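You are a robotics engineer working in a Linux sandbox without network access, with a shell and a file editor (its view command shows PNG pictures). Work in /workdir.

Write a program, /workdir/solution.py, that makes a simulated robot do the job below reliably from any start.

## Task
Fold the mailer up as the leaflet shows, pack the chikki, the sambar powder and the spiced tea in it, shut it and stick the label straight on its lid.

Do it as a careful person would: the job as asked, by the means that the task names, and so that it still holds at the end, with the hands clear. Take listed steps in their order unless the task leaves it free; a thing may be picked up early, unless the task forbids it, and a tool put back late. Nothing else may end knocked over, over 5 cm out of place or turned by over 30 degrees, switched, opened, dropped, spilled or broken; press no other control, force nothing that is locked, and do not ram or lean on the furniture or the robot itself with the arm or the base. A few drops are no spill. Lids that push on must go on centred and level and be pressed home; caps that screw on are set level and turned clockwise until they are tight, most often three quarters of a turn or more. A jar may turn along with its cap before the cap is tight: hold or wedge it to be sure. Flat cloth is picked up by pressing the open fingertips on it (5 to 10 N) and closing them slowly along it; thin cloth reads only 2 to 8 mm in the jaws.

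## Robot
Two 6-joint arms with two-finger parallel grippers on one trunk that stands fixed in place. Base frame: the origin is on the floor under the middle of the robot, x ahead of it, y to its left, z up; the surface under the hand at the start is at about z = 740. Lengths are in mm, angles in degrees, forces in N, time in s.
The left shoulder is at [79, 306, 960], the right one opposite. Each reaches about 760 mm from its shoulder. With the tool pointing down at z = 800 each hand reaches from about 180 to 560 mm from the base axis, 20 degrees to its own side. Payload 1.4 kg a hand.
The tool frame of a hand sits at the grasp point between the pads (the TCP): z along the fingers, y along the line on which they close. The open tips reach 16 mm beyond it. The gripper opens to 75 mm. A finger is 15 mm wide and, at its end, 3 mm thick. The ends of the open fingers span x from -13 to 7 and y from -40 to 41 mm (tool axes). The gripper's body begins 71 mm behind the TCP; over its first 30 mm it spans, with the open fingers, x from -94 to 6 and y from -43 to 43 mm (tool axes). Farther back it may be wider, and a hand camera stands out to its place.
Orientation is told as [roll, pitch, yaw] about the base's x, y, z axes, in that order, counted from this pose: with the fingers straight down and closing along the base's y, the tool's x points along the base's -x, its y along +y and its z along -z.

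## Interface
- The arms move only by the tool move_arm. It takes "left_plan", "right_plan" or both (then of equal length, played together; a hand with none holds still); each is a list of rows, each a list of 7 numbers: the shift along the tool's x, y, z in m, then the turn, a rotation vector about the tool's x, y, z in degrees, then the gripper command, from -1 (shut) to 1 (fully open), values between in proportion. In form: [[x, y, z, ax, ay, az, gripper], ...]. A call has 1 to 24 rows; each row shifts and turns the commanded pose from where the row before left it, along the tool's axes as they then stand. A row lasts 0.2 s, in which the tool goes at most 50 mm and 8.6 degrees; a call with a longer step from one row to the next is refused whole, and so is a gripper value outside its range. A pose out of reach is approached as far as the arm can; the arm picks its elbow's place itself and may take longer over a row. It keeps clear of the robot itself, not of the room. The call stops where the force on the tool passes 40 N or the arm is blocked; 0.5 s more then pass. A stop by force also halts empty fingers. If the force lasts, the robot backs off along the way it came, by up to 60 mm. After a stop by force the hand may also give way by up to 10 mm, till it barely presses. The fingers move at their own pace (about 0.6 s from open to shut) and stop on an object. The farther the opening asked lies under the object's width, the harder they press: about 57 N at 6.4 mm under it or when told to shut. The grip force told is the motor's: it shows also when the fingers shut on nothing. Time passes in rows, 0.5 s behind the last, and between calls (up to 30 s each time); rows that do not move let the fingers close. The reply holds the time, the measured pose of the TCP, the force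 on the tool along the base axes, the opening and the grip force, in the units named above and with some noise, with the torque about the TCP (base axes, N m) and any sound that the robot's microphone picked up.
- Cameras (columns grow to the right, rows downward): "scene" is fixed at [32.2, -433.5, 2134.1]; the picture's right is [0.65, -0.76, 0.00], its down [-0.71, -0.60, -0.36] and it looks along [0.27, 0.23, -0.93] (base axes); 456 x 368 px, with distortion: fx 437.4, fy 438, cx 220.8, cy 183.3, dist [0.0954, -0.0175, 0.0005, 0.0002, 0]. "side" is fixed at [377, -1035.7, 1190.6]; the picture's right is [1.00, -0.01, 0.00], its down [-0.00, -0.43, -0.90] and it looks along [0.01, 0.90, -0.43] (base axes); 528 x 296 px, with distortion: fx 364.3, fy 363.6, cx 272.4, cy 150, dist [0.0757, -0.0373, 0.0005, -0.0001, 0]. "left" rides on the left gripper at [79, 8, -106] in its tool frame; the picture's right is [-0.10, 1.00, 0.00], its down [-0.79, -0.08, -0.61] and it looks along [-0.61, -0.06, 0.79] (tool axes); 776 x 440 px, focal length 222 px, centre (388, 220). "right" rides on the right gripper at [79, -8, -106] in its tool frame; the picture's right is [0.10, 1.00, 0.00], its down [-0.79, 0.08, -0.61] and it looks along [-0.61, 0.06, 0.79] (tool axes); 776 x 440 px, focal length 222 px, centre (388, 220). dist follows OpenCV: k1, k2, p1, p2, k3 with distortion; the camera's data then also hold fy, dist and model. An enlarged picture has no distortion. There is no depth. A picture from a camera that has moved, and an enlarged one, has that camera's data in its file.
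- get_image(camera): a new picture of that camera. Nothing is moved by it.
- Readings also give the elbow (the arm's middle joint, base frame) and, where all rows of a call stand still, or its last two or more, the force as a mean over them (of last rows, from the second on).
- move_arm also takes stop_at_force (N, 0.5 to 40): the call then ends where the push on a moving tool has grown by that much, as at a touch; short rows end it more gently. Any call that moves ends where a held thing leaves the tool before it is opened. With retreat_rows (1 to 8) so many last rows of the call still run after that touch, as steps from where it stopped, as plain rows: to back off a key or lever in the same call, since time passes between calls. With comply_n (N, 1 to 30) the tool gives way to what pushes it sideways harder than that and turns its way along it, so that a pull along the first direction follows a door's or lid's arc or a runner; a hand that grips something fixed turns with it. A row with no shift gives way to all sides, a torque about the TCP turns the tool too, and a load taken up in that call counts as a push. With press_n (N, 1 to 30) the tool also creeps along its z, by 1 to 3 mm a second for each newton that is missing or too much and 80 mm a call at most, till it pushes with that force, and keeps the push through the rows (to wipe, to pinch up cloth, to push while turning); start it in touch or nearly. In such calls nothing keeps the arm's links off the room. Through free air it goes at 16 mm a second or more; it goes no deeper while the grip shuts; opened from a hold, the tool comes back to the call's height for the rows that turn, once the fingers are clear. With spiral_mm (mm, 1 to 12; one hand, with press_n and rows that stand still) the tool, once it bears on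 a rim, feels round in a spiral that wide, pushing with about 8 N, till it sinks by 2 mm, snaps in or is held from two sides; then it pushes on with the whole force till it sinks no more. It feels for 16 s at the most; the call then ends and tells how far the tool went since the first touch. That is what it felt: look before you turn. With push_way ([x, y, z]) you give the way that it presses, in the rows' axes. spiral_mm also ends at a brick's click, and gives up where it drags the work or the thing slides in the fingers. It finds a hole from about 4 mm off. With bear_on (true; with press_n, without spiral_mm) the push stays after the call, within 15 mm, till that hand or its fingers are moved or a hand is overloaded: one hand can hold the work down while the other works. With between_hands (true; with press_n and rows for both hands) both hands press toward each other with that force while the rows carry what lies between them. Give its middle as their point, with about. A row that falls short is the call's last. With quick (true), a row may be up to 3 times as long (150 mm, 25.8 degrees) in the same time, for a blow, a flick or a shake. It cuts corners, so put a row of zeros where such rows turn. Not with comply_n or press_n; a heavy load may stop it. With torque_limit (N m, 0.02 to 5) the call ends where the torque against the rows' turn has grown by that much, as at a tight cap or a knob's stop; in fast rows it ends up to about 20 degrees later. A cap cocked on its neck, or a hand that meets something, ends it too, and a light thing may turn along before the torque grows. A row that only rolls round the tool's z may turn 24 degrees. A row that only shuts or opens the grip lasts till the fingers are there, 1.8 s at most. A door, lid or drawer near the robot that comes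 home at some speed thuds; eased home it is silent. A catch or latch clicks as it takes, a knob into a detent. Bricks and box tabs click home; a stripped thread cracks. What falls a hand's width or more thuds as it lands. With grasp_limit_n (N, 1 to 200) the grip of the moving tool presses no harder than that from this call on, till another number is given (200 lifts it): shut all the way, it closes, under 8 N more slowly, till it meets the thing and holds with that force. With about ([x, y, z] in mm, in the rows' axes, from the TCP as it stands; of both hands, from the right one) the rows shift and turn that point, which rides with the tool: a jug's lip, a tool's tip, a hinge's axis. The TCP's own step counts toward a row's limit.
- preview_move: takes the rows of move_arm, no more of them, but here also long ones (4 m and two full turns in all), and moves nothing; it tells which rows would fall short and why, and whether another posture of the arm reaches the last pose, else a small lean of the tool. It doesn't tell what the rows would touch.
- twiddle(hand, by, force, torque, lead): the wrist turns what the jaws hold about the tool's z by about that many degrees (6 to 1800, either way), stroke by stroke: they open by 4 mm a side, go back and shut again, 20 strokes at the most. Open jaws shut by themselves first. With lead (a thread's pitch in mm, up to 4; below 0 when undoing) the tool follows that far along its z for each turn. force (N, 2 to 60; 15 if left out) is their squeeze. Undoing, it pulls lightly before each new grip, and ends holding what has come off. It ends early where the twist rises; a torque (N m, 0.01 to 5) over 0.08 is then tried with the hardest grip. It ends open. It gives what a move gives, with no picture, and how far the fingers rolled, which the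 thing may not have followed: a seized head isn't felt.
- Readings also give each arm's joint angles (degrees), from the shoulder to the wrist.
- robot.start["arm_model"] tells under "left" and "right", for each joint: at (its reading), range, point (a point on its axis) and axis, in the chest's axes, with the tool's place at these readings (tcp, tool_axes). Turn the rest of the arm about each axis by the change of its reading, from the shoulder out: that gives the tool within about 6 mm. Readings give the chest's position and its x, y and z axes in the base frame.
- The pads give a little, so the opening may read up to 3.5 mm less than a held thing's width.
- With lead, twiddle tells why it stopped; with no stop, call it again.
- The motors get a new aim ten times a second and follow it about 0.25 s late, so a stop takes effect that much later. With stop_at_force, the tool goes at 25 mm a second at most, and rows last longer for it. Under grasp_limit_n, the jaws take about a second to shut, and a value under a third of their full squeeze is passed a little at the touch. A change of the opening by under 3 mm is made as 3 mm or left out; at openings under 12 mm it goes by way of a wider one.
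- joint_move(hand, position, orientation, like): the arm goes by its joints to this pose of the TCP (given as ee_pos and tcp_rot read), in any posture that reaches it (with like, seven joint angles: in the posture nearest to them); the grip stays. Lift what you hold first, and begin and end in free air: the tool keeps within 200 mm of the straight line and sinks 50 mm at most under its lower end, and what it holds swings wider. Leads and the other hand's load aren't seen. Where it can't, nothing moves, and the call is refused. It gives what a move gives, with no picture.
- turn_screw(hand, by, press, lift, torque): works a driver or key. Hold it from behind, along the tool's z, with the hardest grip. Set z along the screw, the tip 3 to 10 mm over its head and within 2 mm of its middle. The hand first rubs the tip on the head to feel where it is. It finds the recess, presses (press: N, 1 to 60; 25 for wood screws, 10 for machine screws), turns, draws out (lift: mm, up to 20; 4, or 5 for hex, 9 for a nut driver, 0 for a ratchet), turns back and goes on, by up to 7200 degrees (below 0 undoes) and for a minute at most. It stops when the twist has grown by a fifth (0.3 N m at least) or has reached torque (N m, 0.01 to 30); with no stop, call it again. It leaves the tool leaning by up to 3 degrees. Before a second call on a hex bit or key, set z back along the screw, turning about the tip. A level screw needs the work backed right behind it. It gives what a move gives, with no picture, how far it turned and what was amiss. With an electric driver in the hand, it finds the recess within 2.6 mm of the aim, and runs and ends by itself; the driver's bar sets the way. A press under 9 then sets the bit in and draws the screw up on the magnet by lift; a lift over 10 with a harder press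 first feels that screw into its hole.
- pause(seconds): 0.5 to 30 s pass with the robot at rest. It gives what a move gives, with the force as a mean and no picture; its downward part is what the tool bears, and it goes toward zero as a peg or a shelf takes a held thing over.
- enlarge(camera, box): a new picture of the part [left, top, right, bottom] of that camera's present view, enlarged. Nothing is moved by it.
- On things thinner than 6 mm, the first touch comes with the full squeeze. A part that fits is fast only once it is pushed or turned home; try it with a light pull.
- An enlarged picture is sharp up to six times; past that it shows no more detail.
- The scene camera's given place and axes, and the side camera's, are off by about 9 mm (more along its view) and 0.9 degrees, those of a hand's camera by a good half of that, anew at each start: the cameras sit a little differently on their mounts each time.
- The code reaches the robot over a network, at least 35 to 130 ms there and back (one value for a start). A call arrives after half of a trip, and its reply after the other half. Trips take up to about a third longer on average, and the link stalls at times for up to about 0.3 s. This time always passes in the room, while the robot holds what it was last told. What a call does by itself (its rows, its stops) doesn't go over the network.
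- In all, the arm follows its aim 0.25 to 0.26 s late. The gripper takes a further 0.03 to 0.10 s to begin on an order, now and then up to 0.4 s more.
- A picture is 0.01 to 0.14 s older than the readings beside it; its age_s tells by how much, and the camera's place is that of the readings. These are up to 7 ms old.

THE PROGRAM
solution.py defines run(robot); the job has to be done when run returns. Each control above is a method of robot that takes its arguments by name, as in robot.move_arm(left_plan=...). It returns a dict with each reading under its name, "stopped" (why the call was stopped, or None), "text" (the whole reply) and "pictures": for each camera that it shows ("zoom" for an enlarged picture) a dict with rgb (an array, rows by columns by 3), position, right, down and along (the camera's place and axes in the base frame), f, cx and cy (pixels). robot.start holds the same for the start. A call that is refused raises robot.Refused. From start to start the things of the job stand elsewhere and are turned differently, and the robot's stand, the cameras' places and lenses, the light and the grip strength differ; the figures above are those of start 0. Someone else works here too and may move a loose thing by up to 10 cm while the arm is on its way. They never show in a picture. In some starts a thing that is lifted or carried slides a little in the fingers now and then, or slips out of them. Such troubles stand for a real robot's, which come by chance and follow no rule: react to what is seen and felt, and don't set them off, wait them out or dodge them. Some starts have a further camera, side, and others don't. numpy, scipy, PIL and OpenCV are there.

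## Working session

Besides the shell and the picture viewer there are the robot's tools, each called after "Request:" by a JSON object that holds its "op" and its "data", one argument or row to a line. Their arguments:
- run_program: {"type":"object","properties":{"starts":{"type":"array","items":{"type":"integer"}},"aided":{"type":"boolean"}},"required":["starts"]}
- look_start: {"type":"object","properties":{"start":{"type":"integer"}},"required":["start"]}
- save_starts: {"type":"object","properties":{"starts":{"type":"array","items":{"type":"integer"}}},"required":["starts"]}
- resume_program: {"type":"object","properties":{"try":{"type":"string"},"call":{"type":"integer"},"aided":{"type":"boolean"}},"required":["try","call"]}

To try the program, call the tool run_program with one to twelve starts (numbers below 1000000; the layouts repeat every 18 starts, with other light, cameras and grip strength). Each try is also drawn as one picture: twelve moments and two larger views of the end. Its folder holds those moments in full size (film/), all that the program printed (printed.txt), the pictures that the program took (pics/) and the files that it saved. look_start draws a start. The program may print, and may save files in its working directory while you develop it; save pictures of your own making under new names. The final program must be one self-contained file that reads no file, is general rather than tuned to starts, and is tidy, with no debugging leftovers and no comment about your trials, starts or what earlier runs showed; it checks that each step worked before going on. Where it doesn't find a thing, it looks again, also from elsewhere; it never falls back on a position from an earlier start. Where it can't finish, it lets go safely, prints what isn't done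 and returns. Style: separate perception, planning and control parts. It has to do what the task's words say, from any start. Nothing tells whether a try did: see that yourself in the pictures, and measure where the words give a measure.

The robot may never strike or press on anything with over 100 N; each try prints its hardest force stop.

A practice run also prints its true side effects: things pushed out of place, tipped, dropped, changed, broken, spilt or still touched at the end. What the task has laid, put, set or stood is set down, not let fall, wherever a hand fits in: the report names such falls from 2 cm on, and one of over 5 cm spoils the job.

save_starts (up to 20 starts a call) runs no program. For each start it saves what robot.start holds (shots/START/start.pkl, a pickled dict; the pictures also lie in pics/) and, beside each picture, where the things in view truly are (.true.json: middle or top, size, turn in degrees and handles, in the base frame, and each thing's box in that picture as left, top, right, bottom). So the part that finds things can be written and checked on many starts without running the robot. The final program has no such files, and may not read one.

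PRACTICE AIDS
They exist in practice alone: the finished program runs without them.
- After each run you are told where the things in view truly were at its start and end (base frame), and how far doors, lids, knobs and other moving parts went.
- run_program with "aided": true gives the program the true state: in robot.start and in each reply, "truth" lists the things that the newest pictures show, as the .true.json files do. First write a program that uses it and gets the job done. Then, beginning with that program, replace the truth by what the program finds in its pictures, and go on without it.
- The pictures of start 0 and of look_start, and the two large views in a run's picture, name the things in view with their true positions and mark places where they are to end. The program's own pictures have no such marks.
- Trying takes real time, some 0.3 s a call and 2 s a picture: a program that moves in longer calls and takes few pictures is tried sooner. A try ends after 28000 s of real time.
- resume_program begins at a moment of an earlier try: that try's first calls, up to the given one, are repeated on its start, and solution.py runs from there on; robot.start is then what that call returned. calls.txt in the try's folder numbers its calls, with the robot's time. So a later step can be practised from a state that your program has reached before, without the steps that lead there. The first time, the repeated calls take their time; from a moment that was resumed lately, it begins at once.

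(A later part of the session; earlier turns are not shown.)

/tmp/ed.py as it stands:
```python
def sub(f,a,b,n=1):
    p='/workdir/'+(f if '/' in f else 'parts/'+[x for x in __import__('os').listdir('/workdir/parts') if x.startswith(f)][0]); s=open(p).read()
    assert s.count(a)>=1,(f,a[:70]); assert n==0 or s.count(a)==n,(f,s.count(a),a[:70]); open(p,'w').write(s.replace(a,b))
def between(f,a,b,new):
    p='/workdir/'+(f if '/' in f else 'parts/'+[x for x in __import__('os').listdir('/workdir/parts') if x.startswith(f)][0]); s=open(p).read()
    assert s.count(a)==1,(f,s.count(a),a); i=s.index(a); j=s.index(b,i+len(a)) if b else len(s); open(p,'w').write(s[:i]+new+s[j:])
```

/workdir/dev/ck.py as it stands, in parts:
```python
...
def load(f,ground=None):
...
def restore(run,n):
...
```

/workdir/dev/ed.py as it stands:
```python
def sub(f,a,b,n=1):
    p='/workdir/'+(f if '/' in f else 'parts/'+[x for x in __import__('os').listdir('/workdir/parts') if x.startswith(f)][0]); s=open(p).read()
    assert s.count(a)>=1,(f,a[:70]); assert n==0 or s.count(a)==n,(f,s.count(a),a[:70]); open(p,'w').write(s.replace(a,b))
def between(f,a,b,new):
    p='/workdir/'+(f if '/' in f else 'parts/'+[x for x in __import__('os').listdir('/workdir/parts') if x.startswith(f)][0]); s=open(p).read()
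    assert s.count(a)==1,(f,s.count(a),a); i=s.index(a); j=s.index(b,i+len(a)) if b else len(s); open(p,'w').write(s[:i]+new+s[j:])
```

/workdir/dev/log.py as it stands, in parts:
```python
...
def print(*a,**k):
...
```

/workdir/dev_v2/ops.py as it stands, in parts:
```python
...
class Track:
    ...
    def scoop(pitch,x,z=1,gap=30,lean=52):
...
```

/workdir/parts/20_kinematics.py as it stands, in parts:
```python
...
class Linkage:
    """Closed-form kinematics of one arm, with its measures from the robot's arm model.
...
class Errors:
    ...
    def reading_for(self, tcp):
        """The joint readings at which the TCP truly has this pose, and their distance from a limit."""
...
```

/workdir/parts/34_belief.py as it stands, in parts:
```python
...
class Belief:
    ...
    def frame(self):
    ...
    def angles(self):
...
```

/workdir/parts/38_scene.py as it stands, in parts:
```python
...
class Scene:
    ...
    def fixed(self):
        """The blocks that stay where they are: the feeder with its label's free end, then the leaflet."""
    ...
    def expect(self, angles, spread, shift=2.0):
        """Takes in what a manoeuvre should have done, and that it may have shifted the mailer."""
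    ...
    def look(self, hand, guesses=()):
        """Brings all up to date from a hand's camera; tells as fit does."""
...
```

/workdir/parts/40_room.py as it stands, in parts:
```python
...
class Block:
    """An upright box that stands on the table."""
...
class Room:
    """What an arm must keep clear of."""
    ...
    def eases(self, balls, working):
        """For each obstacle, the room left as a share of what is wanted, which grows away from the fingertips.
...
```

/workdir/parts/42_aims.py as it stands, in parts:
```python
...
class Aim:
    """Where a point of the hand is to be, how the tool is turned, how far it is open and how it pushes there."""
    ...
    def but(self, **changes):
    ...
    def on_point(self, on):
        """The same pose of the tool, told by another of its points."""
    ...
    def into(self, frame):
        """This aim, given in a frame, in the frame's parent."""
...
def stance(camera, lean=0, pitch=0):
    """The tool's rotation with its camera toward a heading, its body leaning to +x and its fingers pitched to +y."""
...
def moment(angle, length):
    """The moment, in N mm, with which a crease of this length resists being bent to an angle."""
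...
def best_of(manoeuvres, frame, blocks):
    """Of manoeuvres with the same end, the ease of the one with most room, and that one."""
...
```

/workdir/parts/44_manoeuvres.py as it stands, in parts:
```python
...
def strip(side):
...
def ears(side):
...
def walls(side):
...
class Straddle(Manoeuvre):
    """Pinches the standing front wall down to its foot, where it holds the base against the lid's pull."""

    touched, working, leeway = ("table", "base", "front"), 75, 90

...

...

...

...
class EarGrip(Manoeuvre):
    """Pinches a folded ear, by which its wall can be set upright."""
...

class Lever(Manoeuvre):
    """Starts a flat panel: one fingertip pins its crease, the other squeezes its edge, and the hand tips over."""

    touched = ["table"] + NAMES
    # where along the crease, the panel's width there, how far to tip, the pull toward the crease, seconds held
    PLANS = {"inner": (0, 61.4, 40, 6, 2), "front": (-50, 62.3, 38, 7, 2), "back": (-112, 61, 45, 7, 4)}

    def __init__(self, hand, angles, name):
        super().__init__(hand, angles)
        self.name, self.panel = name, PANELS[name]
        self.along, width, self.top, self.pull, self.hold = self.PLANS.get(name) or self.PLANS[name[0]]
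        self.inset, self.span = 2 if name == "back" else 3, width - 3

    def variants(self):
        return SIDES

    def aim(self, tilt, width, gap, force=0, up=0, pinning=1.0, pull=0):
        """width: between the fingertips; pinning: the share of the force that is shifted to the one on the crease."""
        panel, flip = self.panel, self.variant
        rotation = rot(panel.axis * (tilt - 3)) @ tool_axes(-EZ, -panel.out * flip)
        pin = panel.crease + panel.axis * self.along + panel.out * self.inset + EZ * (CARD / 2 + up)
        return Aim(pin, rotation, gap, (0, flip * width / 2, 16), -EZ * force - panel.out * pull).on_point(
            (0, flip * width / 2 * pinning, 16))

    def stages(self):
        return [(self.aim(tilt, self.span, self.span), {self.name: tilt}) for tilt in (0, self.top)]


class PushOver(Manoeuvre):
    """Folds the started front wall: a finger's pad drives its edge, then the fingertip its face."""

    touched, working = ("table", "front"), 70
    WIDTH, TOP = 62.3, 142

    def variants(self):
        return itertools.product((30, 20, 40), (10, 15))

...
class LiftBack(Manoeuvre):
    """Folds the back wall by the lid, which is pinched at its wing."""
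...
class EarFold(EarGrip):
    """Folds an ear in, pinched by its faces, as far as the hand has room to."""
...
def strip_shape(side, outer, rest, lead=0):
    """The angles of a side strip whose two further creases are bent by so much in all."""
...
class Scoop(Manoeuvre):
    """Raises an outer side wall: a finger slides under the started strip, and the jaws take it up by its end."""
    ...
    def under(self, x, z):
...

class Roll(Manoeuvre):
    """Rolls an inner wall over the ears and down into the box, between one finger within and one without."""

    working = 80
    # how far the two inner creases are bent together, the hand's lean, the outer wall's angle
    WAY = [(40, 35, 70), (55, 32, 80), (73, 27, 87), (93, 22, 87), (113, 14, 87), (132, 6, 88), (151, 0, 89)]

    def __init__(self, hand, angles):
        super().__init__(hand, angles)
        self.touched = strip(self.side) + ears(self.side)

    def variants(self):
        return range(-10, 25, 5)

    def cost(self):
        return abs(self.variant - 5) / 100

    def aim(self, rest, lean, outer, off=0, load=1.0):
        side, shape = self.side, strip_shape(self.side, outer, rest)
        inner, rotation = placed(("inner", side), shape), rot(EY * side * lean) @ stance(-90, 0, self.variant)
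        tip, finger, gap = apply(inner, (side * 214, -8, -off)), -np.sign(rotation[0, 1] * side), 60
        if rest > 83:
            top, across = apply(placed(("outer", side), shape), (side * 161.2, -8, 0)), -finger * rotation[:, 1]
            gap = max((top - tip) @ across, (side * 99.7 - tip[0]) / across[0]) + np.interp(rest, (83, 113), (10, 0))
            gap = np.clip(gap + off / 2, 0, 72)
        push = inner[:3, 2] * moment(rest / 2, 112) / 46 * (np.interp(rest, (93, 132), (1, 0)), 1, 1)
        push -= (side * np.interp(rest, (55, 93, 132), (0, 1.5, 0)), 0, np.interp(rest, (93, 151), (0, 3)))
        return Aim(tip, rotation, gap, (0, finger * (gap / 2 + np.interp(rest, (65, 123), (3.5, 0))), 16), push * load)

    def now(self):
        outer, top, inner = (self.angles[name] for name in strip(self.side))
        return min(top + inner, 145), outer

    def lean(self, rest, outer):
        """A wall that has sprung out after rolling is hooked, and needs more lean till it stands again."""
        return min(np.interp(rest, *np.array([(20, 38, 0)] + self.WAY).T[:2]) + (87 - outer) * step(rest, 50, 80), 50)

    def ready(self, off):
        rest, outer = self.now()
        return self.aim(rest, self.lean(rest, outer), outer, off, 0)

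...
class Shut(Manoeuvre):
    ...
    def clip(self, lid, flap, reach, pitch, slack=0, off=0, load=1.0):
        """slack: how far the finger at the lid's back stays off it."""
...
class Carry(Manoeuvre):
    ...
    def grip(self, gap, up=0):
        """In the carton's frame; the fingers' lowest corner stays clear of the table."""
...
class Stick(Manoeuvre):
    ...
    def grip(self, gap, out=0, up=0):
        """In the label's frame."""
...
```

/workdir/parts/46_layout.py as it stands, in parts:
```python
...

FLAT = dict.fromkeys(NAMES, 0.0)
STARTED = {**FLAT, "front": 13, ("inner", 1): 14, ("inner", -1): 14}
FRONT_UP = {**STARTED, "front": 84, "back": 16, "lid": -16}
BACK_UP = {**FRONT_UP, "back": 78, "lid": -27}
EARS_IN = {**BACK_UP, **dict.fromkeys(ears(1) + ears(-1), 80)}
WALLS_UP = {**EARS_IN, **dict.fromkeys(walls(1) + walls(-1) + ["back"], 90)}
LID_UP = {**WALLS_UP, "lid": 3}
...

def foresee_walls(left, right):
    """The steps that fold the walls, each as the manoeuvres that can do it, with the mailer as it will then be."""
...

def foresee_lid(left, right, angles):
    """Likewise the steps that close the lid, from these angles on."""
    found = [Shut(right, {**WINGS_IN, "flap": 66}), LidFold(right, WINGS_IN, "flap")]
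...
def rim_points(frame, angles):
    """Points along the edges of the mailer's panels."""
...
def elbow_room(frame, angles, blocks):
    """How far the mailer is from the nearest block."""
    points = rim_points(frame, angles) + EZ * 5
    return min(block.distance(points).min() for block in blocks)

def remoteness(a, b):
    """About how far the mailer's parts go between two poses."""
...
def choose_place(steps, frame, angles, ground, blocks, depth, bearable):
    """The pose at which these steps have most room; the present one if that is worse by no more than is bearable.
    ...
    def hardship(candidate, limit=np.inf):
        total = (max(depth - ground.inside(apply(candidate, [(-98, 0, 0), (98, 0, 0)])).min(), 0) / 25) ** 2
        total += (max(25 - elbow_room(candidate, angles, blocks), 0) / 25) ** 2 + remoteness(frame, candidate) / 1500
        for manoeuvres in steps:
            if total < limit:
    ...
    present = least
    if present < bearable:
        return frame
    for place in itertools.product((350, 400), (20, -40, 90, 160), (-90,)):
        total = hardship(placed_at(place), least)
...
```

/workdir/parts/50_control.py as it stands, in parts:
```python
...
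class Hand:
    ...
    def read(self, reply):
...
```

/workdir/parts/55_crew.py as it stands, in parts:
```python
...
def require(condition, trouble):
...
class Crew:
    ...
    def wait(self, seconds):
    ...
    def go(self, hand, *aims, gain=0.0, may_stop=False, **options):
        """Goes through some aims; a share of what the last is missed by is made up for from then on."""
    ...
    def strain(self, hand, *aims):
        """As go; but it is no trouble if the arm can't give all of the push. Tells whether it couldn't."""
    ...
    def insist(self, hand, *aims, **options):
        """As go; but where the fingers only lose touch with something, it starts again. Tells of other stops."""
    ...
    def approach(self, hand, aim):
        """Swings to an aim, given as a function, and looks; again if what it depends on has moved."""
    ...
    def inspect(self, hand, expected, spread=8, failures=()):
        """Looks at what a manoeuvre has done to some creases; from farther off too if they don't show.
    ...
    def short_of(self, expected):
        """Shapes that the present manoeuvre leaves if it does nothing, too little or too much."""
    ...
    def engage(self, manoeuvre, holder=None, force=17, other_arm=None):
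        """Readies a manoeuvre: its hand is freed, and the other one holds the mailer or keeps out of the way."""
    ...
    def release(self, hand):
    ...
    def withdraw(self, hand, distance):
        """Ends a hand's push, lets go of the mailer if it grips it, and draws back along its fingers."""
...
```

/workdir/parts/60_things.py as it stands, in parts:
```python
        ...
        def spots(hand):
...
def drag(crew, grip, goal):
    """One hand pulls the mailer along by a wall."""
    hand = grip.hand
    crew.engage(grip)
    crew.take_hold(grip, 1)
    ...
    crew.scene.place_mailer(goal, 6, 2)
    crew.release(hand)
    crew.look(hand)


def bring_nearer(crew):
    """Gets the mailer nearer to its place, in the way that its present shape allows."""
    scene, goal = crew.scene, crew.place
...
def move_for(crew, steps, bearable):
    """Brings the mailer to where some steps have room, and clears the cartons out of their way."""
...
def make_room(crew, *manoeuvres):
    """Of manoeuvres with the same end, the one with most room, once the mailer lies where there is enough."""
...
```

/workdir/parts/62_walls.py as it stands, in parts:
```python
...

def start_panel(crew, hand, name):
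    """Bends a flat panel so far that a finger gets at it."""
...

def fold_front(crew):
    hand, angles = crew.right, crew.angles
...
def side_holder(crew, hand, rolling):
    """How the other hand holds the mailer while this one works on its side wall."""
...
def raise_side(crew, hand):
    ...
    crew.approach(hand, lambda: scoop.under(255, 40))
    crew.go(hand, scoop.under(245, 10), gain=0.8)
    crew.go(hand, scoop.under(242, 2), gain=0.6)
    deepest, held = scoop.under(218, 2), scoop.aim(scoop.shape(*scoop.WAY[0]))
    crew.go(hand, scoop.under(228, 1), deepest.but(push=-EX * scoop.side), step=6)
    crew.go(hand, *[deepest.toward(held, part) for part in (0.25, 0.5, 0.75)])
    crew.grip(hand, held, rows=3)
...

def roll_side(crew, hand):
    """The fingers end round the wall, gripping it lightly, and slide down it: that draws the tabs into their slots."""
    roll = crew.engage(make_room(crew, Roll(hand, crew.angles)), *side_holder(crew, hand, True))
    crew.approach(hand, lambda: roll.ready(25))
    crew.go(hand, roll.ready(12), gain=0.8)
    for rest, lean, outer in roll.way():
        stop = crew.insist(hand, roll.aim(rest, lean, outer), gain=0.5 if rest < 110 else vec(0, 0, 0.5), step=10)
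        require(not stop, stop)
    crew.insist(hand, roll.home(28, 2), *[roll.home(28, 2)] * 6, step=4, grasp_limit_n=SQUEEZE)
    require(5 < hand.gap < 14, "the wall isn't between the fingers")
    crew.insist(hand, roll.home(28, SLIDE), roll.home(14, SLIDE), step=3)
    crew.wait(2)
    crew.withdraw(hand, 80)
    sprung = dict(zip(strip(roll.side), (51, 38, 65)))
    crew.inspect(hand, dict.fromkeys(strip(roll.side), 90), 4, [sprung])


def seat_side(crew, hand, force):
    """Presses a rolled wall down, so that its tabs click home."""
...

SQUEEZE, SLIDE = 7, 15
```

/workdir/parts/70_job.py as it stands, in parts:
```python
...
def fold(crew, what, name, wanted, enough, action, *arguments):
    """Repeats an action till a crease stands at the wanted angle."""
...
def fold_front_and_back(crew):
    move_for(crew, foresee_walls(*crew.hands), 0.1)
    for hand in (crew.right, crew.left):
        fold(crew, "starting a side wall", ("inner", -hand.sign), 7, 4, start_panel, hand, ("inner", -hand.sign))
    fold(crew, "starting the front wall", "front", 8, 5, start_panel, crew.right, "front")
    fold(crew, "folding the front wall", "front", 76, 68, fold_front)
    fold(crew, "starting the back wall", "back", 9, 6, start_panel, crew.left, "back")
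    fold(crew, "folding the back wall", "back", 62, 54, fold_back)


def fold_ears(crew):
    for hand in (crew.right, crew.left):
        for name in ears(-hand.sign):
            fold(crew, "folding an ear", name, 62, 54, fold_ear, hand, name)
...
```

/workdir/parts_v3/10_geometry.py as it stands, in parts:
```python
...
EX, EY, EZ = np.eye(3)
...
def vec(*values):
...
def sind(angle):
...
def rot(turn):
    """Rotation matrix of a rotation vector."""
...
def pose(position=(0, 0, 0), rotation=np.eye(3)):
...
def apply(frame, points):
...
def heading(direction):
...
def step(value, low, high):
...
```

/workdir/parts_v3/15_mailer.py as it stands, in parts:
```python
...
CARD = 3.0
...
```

```bash
cd /workdir; cp -r parts parts_v4; cat > /tmp/e.py <<'E'
exec(open('/workdir/dev/ed.py').read())
between('44','class Lever(','class PushOver(','''class Lever(Manoeuvre):
    """Starts a flat panel: one fingertip pins its crease, the other squeezes its edge, and the hand tips over."""

    touched = ["table"] + NAMES
    # how far from the mailer's middle line, the panel's width there, how far to tip, the pull toward the crease, seconds held
    PLANS = {"inner": ((0,), 61.4, 40, 6, 2), "front": ((50, 78), 62.3, 38, 7, 2), "back": ((112,), 61, 45, 7, 4)}

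    def __init__(self, hand, angles, name):
        super().__init__(hand, angles)
        self.name, self.panel = name, PANELS[name]
        self.spots, width, self.top, self.pull, self.hold = self.PLANS.get(name) or self.PLANS[name[0]]
        self.inset, self.span = 1 if name == "back" else 2, width - 3
        self.rest = -2.4  # the tilt with one fingertip on the card and the other barely on the table

    def variants(self):
        return itertools.product(SIDES, self.spots, (0, -15, 15))

    def cost(self):
        return abs(self.variant[2]) / 30 + (self.variant[1] - self.spots[0]) / 200

    def aim(self, tilt, width, gap, force=0, up=0, pinning=1.0, pull=0):
        """width: between the fingertips; pinning: the share of the force that is shifted to the one on the crease."""
        panel, (flip, spot, lean) = self.panel, self.variant
        upright = rot(panel.out * lean) @ tool_axes(-EZ, -panel.out * flip)
        corner = -7.5 * np.sign(upright[2, 0]) * bool(lean)
        pin = panel.crease + EX * self.side * spot + panel.out * self.inset + EZ * (CARD / 2 + up)
        pin += panel.axis * (upright[:, 0] @ panel.axis) * corner
        aim = Aim(pin, rot(panel.axis * (tilt + self.rest)) @ upright, gap, (corner, flip * width / 2, 16),
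                  -EZ * force - panel.out * pull)
        return aim.on_point((corner, flip * width / 2 * pinning, 16))

    def stages(self):
        return [(self.aim(tilt, self.span, self.span), {self.name: tilt}) for tilt in (0, self.top)]


''')
sub('44','WIDTH, TOP = 62.3, 142','WIDTH, TOP = 62.3, 145')
sub('44','touched, working, leeway = ("table", "base", "front"), 75, 90','touched, working, leeway = ("table", "base", "front"), 75, 130')
between('44','class Roll(','# =====','''class Roll(Manoeuvre):
    """Rolls an inner wall over the ears and down into the box, between one finger within and one without."""

    working = 80
    # how far the two inner creases are bent together, the hand's lean, the outer wall's angle
    WAY = [(40, 35, 70), (55, 32, 80), (73, 27, 87), (93, 22, 87), (113, 14, 87), (132, 6, 88), (151, 0, 89),
           (165, 0, 90), (180, 0, 90)]

    def __init__(self, hand, angles):
        super().__init__(hand, angles)
        self.touched = strip(self.side) + ears(self.side)

    def variants(self):
        return range(-10, 25, 5)

    def cost(self):
        return abs(self.variant - 10) / 100

    def aim(self, rest, lean, outer, load=1.0, off=0):
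        side, shape = self.side, strip_shape(self.side, outer, rest)
        inner, rotation = placed(("inner", side), shape), rot(EY * side * lean) @ stance(-90, 0, self.variant)
        tip, finger, gap = apply(inner, (side * 214, -8, -off)), -np.sign(rotation[0, 1] * side), 60
        if rest > 83:
            top, across = apply(placed(("outer", side), shape), (side * 161.2, -8, 0)), -finger * rotation[:, 1]
            gap = max((top - tip) @ across, (side * 99.7 - tip[0]) / across[0]) + np.interp(rest, (83, 113), (10, 0))
            gap = np.clip(gap + off / 2, 0, 72)
        push = inner[:3, 2] * moment(rest / 2, 112) / 46 * (np.interp(rest, (93, 132), (1, 0)), 1, 1)
        push -= (side * np.interp(rest, (55, 93, 132), (0, 1.5, 0)), 0, np.interp(rest, (93, 151, 180), (0, 3, 6)))
        return Aim(tip, rotation, gap, (0, finger * (gap / 2 + np.interp(rest, (65, 123), (3.5, 0))), 16), push * load)

    def now(self):
        outer, top, inner = (self.angles[name] for name in strip(self.side))
        return min(top + inner, 145), outer

    def lean(self, rest, outer):
        """A wall that has sprung out after rolling is hooked, and needs more lean till it stands again."""
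        return min(np.interp(rest, *np.array([(20, 38, 0)] + self.WAY).T[:2]) + (87 - outer) * step(rest, 50, 80), 50)

    def ready(self, off):
        rest, outer = self.now()
        return self.aim(rest, self.lean(rest, outer), outer, 0, off)

    def way(self):
        rest, outer = self.now()
        upright = [(rest - 6, self.lean(rest, each), each, 0) for each in np.linspace(outer, 89, 5)[1:]]
        return upright * bool(rest > 60) + [each for each in self.WAY if each[0] > rest + 5]

    def stages(self):
        """The back wall is held upright meanwhile."""
        way = [(self.aim(*each), {**strip_shape(self.side, each[2], each[0]), "back": 91}) for each in self.way()]
        return [(self.ready(0), {})] + way


''')
between('62','def start_panel','def fold_front(','''def start_panel(crew, name):
    """Bends a flat panel so far that a finger gets at it."""
    lever = crew.engage(make_room(crew, *[Lever(hand, crew.angles, name) for hand in crew.hands]))
    hand, aim, wide, tight, force = lever.hand, lever.aim, lever.span + 8, lever.span - 14, 20
    crew.approach(hand, lambda: aim(0, wide, wide, up=30))
    for squeeze in (14, 15, 17):
        crew.go(hand, aim(0, wide, wide, up=10), gain=vec(0.7, 0.7, 0))
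        crew.go(hand, aim(0, wide, wide), aim(0, wide, wide, 6, pinning=0), aim(0, wide, wide, force, pinning=0.6), step=4)
        crew.go(hand, *[aim(0, lever.span, tight, force, pinning=0.7, pull=3)] * 6, grasp_limit_n=squeeze)
        if abs(hand.gap - lever.span + 0.5) < 3.5 or squeeze > 16:
            break
        crew.insist(hand, aim(0, lever.span, hand.gap + 4, 6), aim(0, wide, wide, up=4), step=20)
        lever.rest, force = lever.rest + 0.7, force + 2  # the pinning finger has slid, or the other one has stuck
    require(hand.gap > lever.span - 8, "the fingers shut on nothing")
    span, tilts, hand.trim = hand.gap, np.linspace(0, lever.top, int(lever.top / 3) + 2)[1:], np.zeros(3)
    shares = np.interp(tilts, (30, 45), (1, 0.85))
    way = [aim(tilt, span, tight, force * share, pull=lever.pull * share) for tilt, share in zip(tilts, shares)]
    crew.strain(hand, aim(0, span, tight, force, pinning=0.8, pull=lever.pull), *way)
    crew.wait(lever.hold)
    tilt, free = lever.top / 2 + 4, min(hand.gap + 10, 75)
    crew.go(hand, aim(tilt, span, tight, force, pull=lever.pull / 2), aim(tilt, span, free, 0.7 * force),
            aim(tilt, span, free, 6), step=20, may_stop=True)
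    crew.insist(hand, aim(tilt, span, free, up=8), aim(0, span, free, up=60), step=20)
    expected = dict.fromkeys([name] + ["base"] * (name == "back"), 0.3 * (lever.top - 7))
    crew.scene.expect({lever.panel.parent: 0} if name[0] == "inner" else {}, 1, 5)
    crew.inspect(hand, expected, 7, crew.short_of(expected))


''')
sub('62','''    crew.go(hand, scoop.under(245, 10), gain=0.8)
    crew.go(hand, scoop.under(242, 2), gain=0.6)
    deepest, held = scoop.under(218, 2), scoop.aim(scoop.shape(*scoop.WAY[0]))
    crew.go(hand, scoop.under(228, 1), deepest.but(push=-EX * scoop.side), step=6)
''','''    low = np.clip(30 * sind(crew.angles["inner", scoop.side]) - 1.5, 2.5, 6)  # half way between table and card
    crew.go(hand, scoop.under(245, 12), gain=0.8)
    crew.go(hand, scoop.under(240, low), gain=0.6)
    deepest, held = scoop.under(218, low), scoop.aim(scoop.shape(*scoop.WAY[0]))
    crew.go(hand, deepest.but(push=-EX * scoop.side), step=6)
''')
between('62','def roll_side','def seat_side','''def roll_side(crew, hand):
    """The fingers shut on the wall while they bear down on it: that draws its tabs into their slots."""
    roll = crew.engage(make_room(crew, Roll(hand, crew.angles)), *side_holder(crew, hand, True))
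    crew.approach(hand, lambda: roll.ready(25))
    crew.go(hand, roll.ready(12), gain=0.8)
    for each in roll.way():
        stop = crew.insist(hand, roll.aim(*each), gain=0.5 if each[0] < 110 else vec(0, 0, 0.5), step=10)
        require(not stop, stop)
    crew.insist(hand, *[roll.aim(*roll.WAY[-1]).on_point((0, 0, 16)).but(gap=0)] * 4)
    require(5 < hand.gap < 14, "the wall isn't between the fingers")
    crew.wait(2)
    crew.withdraw(hand, 80)
    sprung = dict(zip(strip(roll.side), (51, 38, 65)))
    crew.inspect(hand, dict.fromkeys(strip(roll.side), 90), 4, [sprung])


''')
sub('62','''


SQUEEZE, SLIDE = 7, 15
''','\n')
sub('60','''    hand = grip.hand
    crew.engage(grip)''','''    hand, base = grip.hand, crew.angles["base"]
    crew.engage(grip)''')
sub('60','''    crew.release(hand)
    crew.look(hand)


def bring''','''    crew.release(hand)
    crew.scene.expect({name: crew.before[name] for name in ("base", "front")}, 3 + abs(base) / 4)
    crew.look(hand)


def bring''')
between('46','def foresee_walls','def foresee_lid','''def foresee_front_and_back(left, right):
    """The steps that fold these walls, each as the manoeuvres that can do it, with the mailer as it will then be."""
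    levers = [[Lever(hand, FLAT, name) for hand in (left, right)] for name in ("front", "back", ("inner", 1), ("inner", -1))]
    return [[LiftBack(left, FRONT_UP), LiftBack(right, FRONT_UP)], [PushOver(right, STARTED)],
            [Straddle(left, FRONT_UP), Straddle(right, FRONT_UP)], *levers]


def foresee_sides(left, right, angles):
    """Likewise the steps that fold the ears and the side walls, from these angles on."""
    found, folded = [], {**angles, **dict.fromkeys(ears(1) + ears(-1), 80)}
    for hand in (left, right):
        side = -hand.sign
        found += [EarFold(hand, dict(angles), name) for name in ears(side)]
        found += [Scoop(hand, folded), Roll(hand, {**folded, **strip_shape(side, 52, 16, 14)})]
    return [[each] for each in found + [EarGrip(left, folded, ("back ear", -1))]]


''')
sub('46','"""Likewise the steps that close the lid, from these angles on."""','"""Likewise the steps that close the lid."""')
sub('46','''BACK_UP = {**FRONT_UP, "back": 78, "lid": -27}
EARS_IN = {**BACK_UP, **dict.fromkeys(ears(1) + ears(-1), 80)}
WALLS_UP = {**EARS_IN, **dict.fromkeys(walls(1) + walls(-1) + ["back"], 90)}''','''WALLS_UP = {**FLAT, **dict.fromkeys(walls(1) + walls(-1) + ["back"], 90)}''')
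sub('46','''    points = rim_points(frame, angles) + EZ * 5
''','''    points = np.maximum(rim_points(frame, angles), (-np.inf, -np.inf, frame[2, 3] + 40))
''')
sub('46','''total += (max(25 - elbow_room(candidate, angles, blocks), 0) / 25) ** 2 + remoteness''','''total += (max(15 - elbow_room(candidate, angles, blocks), 0) / 15) ** 2 + remoteness''')
sub('46','itertools.product((350, 400), (20, -40, 90, 160), (-90,))','itertools.product((350, 390), (20, -40, 80, 140), (-90, -75))')
sub('70','''    move_for(crew, foresee_walls(*crew.hands), 0.1)
    for hand in (crew.right, crew.left):
        fold(crew, "starting a side wall", ("inner", -hand.sign), 7, 4, start_panel, hand, ("inner", -hand.sign))
    fold(crew, "starting the front wall", "front", 8, 5, start_panel, crew.right, "front")
    fold(crew, "folding the front wall", "front", 76, 68, fold_front)
    fold(crew, "starting the back wall", "back", 9, 6, start_panel, crew.left, "back")
''','''    move_for(crew, foresee_front_and_back(*crew.hands), 0.1)
    for side in SIDES:
        fold(crew, "starting a side wall", ("inner", side), 7, 4, start_panel, ("inner", side))
    fold(crew, "starting the front wall", "front", 8, 5, start_panel, "front")
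    fold(crew, "folding the front wall", "front", 80.5, 70, fold_front)
    fold(crew, "starting the back wall", "back", 9, 6, start_panel, "back")
''')
sub('70','''def fold_ears(crew):
''','''def fold_ears(crew):
    move_for(crew, foresee_sides(*crew.hands, crew.angles), 0.3)
''')
E
python3 /tmp/e.py; grep -n "EARS_IN\|BACK_UP" parts/*; cat > dev/places.py <<'E'
exec(open('/workdir/dev/ck.py').read())
import time
W=pickle.load(open('/workdir/dev/W.pkl','rb')); c=restore('086_start0',231 if 0 else 252); sc=c.scene
def short(k): return k if isinstance(k,str) else ''.join(str(w)[0] for w in k[0].split())+('+-'[k[1]<0] if k[0]!='thing' else str(k[1]))
def limits(m,F,blocks,other=None):
    o=[]
    for a,ch in m.stages():
        q,mar=m.hand.errors.reading_for(a.into(F).tcp); d=Room(F,{**m.angles,**ch},blocks,other,m.touched).eases(arm_balls(m.hand.errors,q,a.gap),m.working); lim=Linkage.LIMITS
        j=np.minimum(q-lim[:,0],lim[:,1]-q); d['J%d'%(j.argmin()+1) if j.min()<=mar+0.01 else 'reach']=(mar-3)/11; n=min(d,key=d.get); o.append((d[n],short(n)))
    return '%.1f%s'%min(o)
def xyz(F): return '(%.0f %.0f %.0f)'%(F[0,3],F[1,3],heading(F[:,0]))
BACK={**FRONT_UP,'back':70,'lid':-26}
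for S in map(int,sys.argv[1:]):
    w=W[S]; G=Ground.__new__(Ground); vars(G).update(w['G']); sc.ground,sc.feeder,sc.leaflet=G,w['F'],Block(**w['leaf']); F=w['M'].copy(); F[2,3]=740; t=time.time(); o=''
    for steps,ang,dep,bear in ((foresee_front_and_back(*c.hands),FLAT,95,.1),(foresee_sides(*c.hands,BACK),BACK,95,.3),(foresee_lid(*c.hands,{**WALLS_UP,'lid':-25}),{**WALLS_UP,'lid':-25},50,.1)):
        F=choose_place(steps,F,ang,G,sc.fixed(),dep,bear); o+=' | '+xyz(F)+' er%.0f'%elbow_room(F,ang,sc.fixed())
        for x in steps:
            e,m=best_of(x,F,sc.fixed())
            if e<0.65: o+=' %s%s%s:%s'%(type(m).__name__[:5],m.hand.name[0].upper(),short(getattr(m,'name','')),limits(m,F,sc.fixed()))
    print(S,xyz(w['F']),o,'%.0fs'%(time.time()-t),flush=True)
E
python3 dev/places.py 0 2 5 6 7 9 12 13 14 > /tmp/p1.txt 2>&1 & python3 dev/places.py 1 3 4 8 10 11 15 16 17 > /tmp/p2.txt 2>&1; wait; cat /tmp/p1.txt /tmp/p2.txt
```

```text
0 (605 -315 -78)  | (405 -10 -80) er39 | (390 -10 -90) er67 EarFoLbe-:0.8front EarFoRbe+:0.8front | (365 -10 -90) er133 17s
2 (592 -222 -68)  | (335 -70 -75) er8 LiftBL:0.5robot PushOR:0.4robot LeverLi-:0.6robot | (350 -55 -90) er14 EarFoLbe-:0.8front EarFoRbe+:0.8front | (350 -55 -90) er52 11s
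5 (606 -131 -64)  | (350 80 -75) er31 | (365 50 -90) er26 EarFoLbe-:0.8front EarFoRbe+:0.8front | (350 5 -90) er66 17s
6 (461 -292 -80)  | (350 140 -99) er21 | (380 140 -70) er121 EarFoLbe-:0.8front EarFoRbe+:0.8front ScoopR:0.2reach | (335 50 -84) er150 20s
7 (615 -162 -83)  | (375 35 -84) er15 | (375 35 -84) er20 EarFoLbe-:0.8front EarFoRbe+:0.7front | (365 20 -90) er68 17s
9 (633 -89 -126)  | (350 110 -75) er10 LiftBL:0.6J3 | (360 65 -86) er32 EarFoLbe-:0.8front EarFoRbe+:0.8front | (365 20 -90) er75 16s
12 (574 -216 -97)  | (350 110 -75) er51 LiftBL:0.6J3 | (350 35 -90) er39 EarFoLbe-:0.8front EarFoRbe+:0.8front | (350 35 -90) er68 WingRR:0.6J5 25s
Traceback (most recent call last):
  File "/workdir/dev/places.py", line 14, in <module>
    w=W[S]; G=Ground.__new__(Ground); vars(G).update(w['G']); sc.ground,sc.feeder,sc.leaflet=G,w['F'],Block(**w['leaf']); F=w['M'].copy(); F[2,3]=740; t=time.time(); o=''
      ~^^^
KeyError: 13
1 (651 -296 -71)  | (405 -10 -70) er52 | (420 -10 -81) er55 EarFoLbe-:0.8front EarFoRbe+:0.8front | (365 -10 -90) er148 17s
3 (604 -352 -82)  | (390 -10 -66) er36 | (390 -10 -86) er82 EarFoLbe-:0.8front EarFoRbe+:0.8front | (390 -10 -86) er160 13s
4 (589 -222 -78)  | (390 80 -75) er42 | (365 20 -94) er51 EarFoLbe-:0.8front EarFoRbe+:0.8front | (335 5 -90) er80 22s
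8 (590 -391 -86)  | (381 -24 -71) er42 | (375 -25 -86) er99 EarFoLbe-:0.8front EarFoRbe+:0.8front | (375 -25 -86) er178 10s
Traceback (most recent call last):
  File "/workdir/dev/places.py", line 14, in <module>
    w=W[S]; G=Ground.__new__(Ground); vars(G).update(w['G']); sc.ground,sc.feeder,sc.leaflet=G,w['F'],Block(**w['leaf']); F=w['M'].copy(); F[2,3]=740; t=time.time(); o=''
      ~^^^
KeyError: 10
```

```bash
cd /workdir; cat > /tmp/e.py <<'E'
exec(open('/workdir/dev/ed.py').read())
sub('46','''** 2 + remoteness(frame, candidate) / 1500
''','''** 2
        total += remoteness(frame, candidate) / 1500 + remoteness(AHEAD, candidate) / 500
''')
sub('46','''FLAT = dict''','''AHEAD = pose((370, 0, 0), rot(EZ * -90))  # square before the robot, where most steps have room
FLAT = dict''')
sub('46','''    if present < bearable:
        return frame
''','''    if present < bearable + remoteness(AHEAD, frame) / 1000:
        return frame
''')
E
python3 /tmp/e.py; python3 -c "
import pickle; print(list(pickle.load(open('/workdir/dev/W.pkl','rb'))))"; python3 dev/places.py 0 2 5 6 7 9 > /tmp/p1.txt 2>&1 & python3 dev/places.py 1 3 4 12 14 16 > /tmp/p2.txt 2>&1; wait; cat /tmp/p1.txt /tmp/p2.txt | sed 's/EarFo.be.:0.[78]front//g'; cat parts/64_lid.py
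```

```text
[0, 1, 2, 3, 4, 5, 6, 7, 8, 9, 11, 12]
0 (605 -315 -78)  | (375 -10 -84) er64 | (375 -10 -84) er66   | (375 -10 -84) er135 13s
2 (592 -222 -68)  | (335 -70 -75) er8 LiftBL:0.5robot PushOR:0.4robot LeverLi-:0.6robot | (350 -10 -90) er48   | (350 -10 -90) er70 14s
5 (606 -131 -64)  | (365 35 -75) er13 | (365 5 -90) er17   | (365 5 -90) er52 11s
6 (461 -292 -80)  | (350 80 -90) er27 | (380 140 -70) er121   ScoopR:0.2reach | (350 35 -84) er133 20s
7 (615 -162 -83)  | (390 35 -80) er13 | (375 35 -86) er17   | (365 -10 -90) er69 15s
9 (633 -89 -126)  | (350 110 -75) er10 LiftBL:0.6J3 | (375 5 -90) er23   | (365 -10 -90) er74 14s
1 (651 -296 -71)  | (375 -10 -84) er85 | (375 -10 -84) er97   | (375 -10 -84) er144 11s
3 (604 -352 -82)  | (375 5 -84) er48 | (375 5 -84) er101   | (375 5 -84) er179 13s
4 (589 -222 -78)  | (390 80 -75) er42 | (365 5 -94) er36   | (365 5 -94) er63 WingRR:0.6J5 22s
12 (574 -216 -97)  | (350 110 -75) er51 LiftBL:0.6J3 | (350 5 -90) er19   | (350 5 -90) er59 27s
Traceback (most recent call last):
  File "/workdir/dev/places.py", line 14, in <module>
    w=W[S]; G=Ground.__new__(Ground); vars(G).update(w['G']); sc.ground,sc.feeder,sc.leaflet=G,w['F'],Block(**w['leaf']); F=w['M'].copy(); F[2,3]=740; t=time.time(); o=''
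      ~^^^
KeyError: 14


# ============================================================================
# Control: closing the lid and labelling it
# ============================================================================

def wall_holder(crew, hand):
    side = -hand.sign
    return Press(hand, crew.angles, [(side * 95.5, y, WALL_TOP) for y in (0, -20, -40)], walls(side))


def load_holder(crew, hand):
    """A hand bears on the carton in the middle of the box, out of the way of the wings."""
    block = min(crew.scene.packed.values(), key=lambda each: abs(each.frame[0, 3]))
    top = apply(block.frame, EZ * block.size[2]) * (1, 0, 1)
    return Press(hand, crew.angles, [top + (-hand.sign * x, y, 0) for x in (0, 12) for y in (-15, 0)], ["base"])


def fold_on_lid(crew, fold, holder, hold):
    """Folds a wing or the flap, or only stands the lid up."""
    hand, angles = fold.hand, crew.angles
    crew.engage(fold, holder, 15)

    def ready(gap, out=0):
        return fold.aim(angles["lid"], angles[fold.name], gap, out)

    crew.approach(hand, lambda: ready(34, 42))
    crew.go(hand, ready(34, 35), gain=0.8)
    crew.go(hand, ready(34), gain=0.5, step=20)
    crew.grip(hand, ready(0), rows=3)
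    way, (lid, rest) = fold.way(), fold.end()
    for part in (way[0:3], way[2:5], way[4:7]):
        shapes = [shape for a, b in zip(part, part[1:]) for shape in np.linspace(a, b, 5)[1:]]
        crew.go(hand, *[fold.aim(*shape) for shape in shapes], gain=0.3, turn=7)
    require(hand.gap > 1, "the card has slipped out")
    crew.wait(hold)
    crew.go(hand, *[fold.aim(*shape) for shape in np.linspace(way[-1], (fold.leave, rest), 9)[1:]], turn=7)
    crew.wait(3)
    crew.insist(hand, fold.aim(lid, rest), *[fold.aim(lid, rest, 34)] * 3, fold.aim(lid, rest, 34, 40))
    crew.inspect(hand, {fold.name: rest, "lid": lid}, 7)


def raise_lid(crew):
    fold = make_room(crew, *[LidRaise(hand, crew.angles) for hand in crew.hands])
    fold_on_lid(crew, fold, wall_holder(crew, crew.other(fold.hand)), 0.5)


def fold_wing(crew, hand):
    fold = make_room(crew, LidFold(hand, crew.angles, ("wing", -hand.sign)))
    fold_on_lid(crew, fold, load_holder(crew, crew.other(hand)), 2)


def fold_flap(crew):
    fold_on_lid(crew, make_room(crew, LidFold(crew.right, crew.angles, "flap")), wall_holder(crew, crew.left), 3)


def roll_wing(crew, hand):
    roll = crew.engage(make_room(crew, WingRoll(hand, crew.angles)), load_holder(crew, crew.other(hand)), 15)
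    crew.approach(hand, lambda: roll.ready(35))
    crew.go(hand, roll.ready(), gain=0.8)
    lid, stops = crew.angles["lid"], [crew.angles[roll.wing]] + roll.way() + [roll.TOP]
    for a, b in zip(stops, stops[1:]):
        crew.go(hand, *[roll.aim(roll.shape(angle, lid)) for angle in np.linspace(a, b, 4)[1:]], gain=0.6, step=8)
    crew.wait(4)
    free = roll.aim(roll.shape(88, lid), load=0)
    crew.ease_off(hand, roll.aim(roll.shape(roll.TOP, lid)), roll.aim(roll.shape(135, lid), load=0.5),
                  roll.aim(roll.shape(120, lid), load=0, gap=60), step=15)
    crew.go(hand, free, free.moved((roll.side * 50, 0, 20)), step=15)
    crew.inspect(hand, {roll.wing: 91}, 6, crew.short_of({roll.wing: 91}))


def shut_lid(crew):
    hand = crew.right
    shut = crew.engage(make_room(crew, Shut(hand, crew.angles)), wall_holder(crew, crew.left), 15)
    crew.approach(hand, lambda: shut.ready(25))
    crew.go(hand, shut.ready(10), gain=0.8)
    for aim, _ in shut.way():
        crew.go(hand, aim, gain=0.4, step=5)
    crew.go(hand, shut.press(80, 85, 1.4), gain=0.5, step=8)
    crew.go(hand, shut.press(90, 95, 1.4), shut.press(90, 95, 3), step=4)
    crew.wait(4)
    crew.go(hand, shut.press(90, 95, 0), shut.press(90, 95, 0, 70))
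    crew.release(crew.left)
    crew.scene.expect({"flap": 92}, 3, 4)
    crew.inspect(hand, {"lid": 88}, 6, crew.short_of({"lid": 88}))


def label_presser(crew, hand, y):
    stances = [stance(90 + hand.sign * turn, -hand.sign * lean, -15) for turn in (45, 70, 90) for lean in (15, 25)]
    return Press(hand, crew.angles, [apply(LABEL_ON_LID, (0, y, 0))], ["lid", "flap"], stances)


def take_label(crew):
    """Pinches the label's free end and peels it off the feeder; gives the manoeuvre."""
    scene = crew.scene

    def source():
        return crew.local(scene.feeder @ LABEL_ON_FEEDER)

    _, stick = best_of([Stick(hand, crew.angles, source()) for hand in crew.hands], crew.frame, scene.blocks())
    hand, pin = stick.hand, label_presser(crew, crew.other(stick.hand), 28)
    crew.choose(pin)
    crew.engage(stick, other_arm=pin.sweep(crew.frame))
    crew.approach(hand, lambda: stick.grip(40, 35, 10).into(source()))
    label, share = scene.find_label(scene.feeder @ LABEL_ON_FEEDER)
    require(share > 0.3, "the label isn't on its feeder")
    label = crew.local(label)
    crew.go(hand, stick.grip(26, 25).into(label), gain=0.8)
    crew.go(hand, stick.grip(26).into(label), gain=0.8, step=10)
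    crew.go(hand, *[stick.grip(0).into(label)] * 5)
    hand.load = stick.load()
    crew.go(hand, *[stick.grip(0, 0, up).moved(EY * y).into(label) for up, y in ((10, 1), (25, 5), (45, 12), (70, 12))],
            step=5)
    return stick


def lay_label(crew, stick):
    """Lowers the label from its far end on; the other hand pins that end while the fingers slide off the near one."""
    hand, other = stick.hand, crew.other(stick.hand)
    pin = label_presser(crew, other, 28)
    crew.choose(pin, np.array([hand.balls_at(stick.lay(up).into(crew.frame)) for up in (20, 12)]))
    crew.swing(other, pin.aim().moved((-other.sign * 20, 17, 50)).but(gap=75))
    crew.look(other)
    crew.swing(hand, stick.lay(58).moved(EZ * 25), make_way=False)
    for up in (12, 6):
        crew.go(hand, stick.lay(58).moved(EZ * up), gain=0.8)
    for up in (54, 45, 32, 20):
        crew.go(hand, stick.lay(up), gain=0.5, step=4)
    for up in (35, 10):
        crew.go(other, pin.aim().moved(EZ * up), gain=0.8)
    crew.go(other, pin.aim(), pin.aim().pressing(8), step=4)
    other.hold, hand.load = pin, None
    crew.go(hand, stick.lay(12), *[stick.lay(12, 12)] * 4)
    crew.go(hand, stick.lay(12, 12, 20), step=3)
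    crew.go(hand, stick.lay(12, 12, 50), step=6)
    crew.park(hand)


def smooth_label(crew, hand):
    """Presses the label on, from its far end to its near one."""
    for y in (0, -20, -36):
        aim = label_presser(crew, hand, y)
        crew.choose(aim)
        aim = aim.aim()
        crew.go(hand, crew.here(hand), crew.here(hand).moved(EZ * 14), aim.moved(EZ * 14), step=12)
        crew.go(hand, aim, aim.pressing(8), step=4)
    crew.release(hand)


def stick_label(crew):
    stick = take_label(crew)
    lay_label(crew, stick)
    smooth_label(crew, crew.other(stick.hand))
    crew.scene.expect({}, 0)
    crew.approach(stick.hand, lambda: Aim((0, -20, WALL_TOP + 60), stance(-90), 75))
    label, share = crew.scene.find_label(crew.frame @ LABEL_ON_LID, 10, 12)
    crew.scene.label = crew.local(label) if share > 0.4 else None
```

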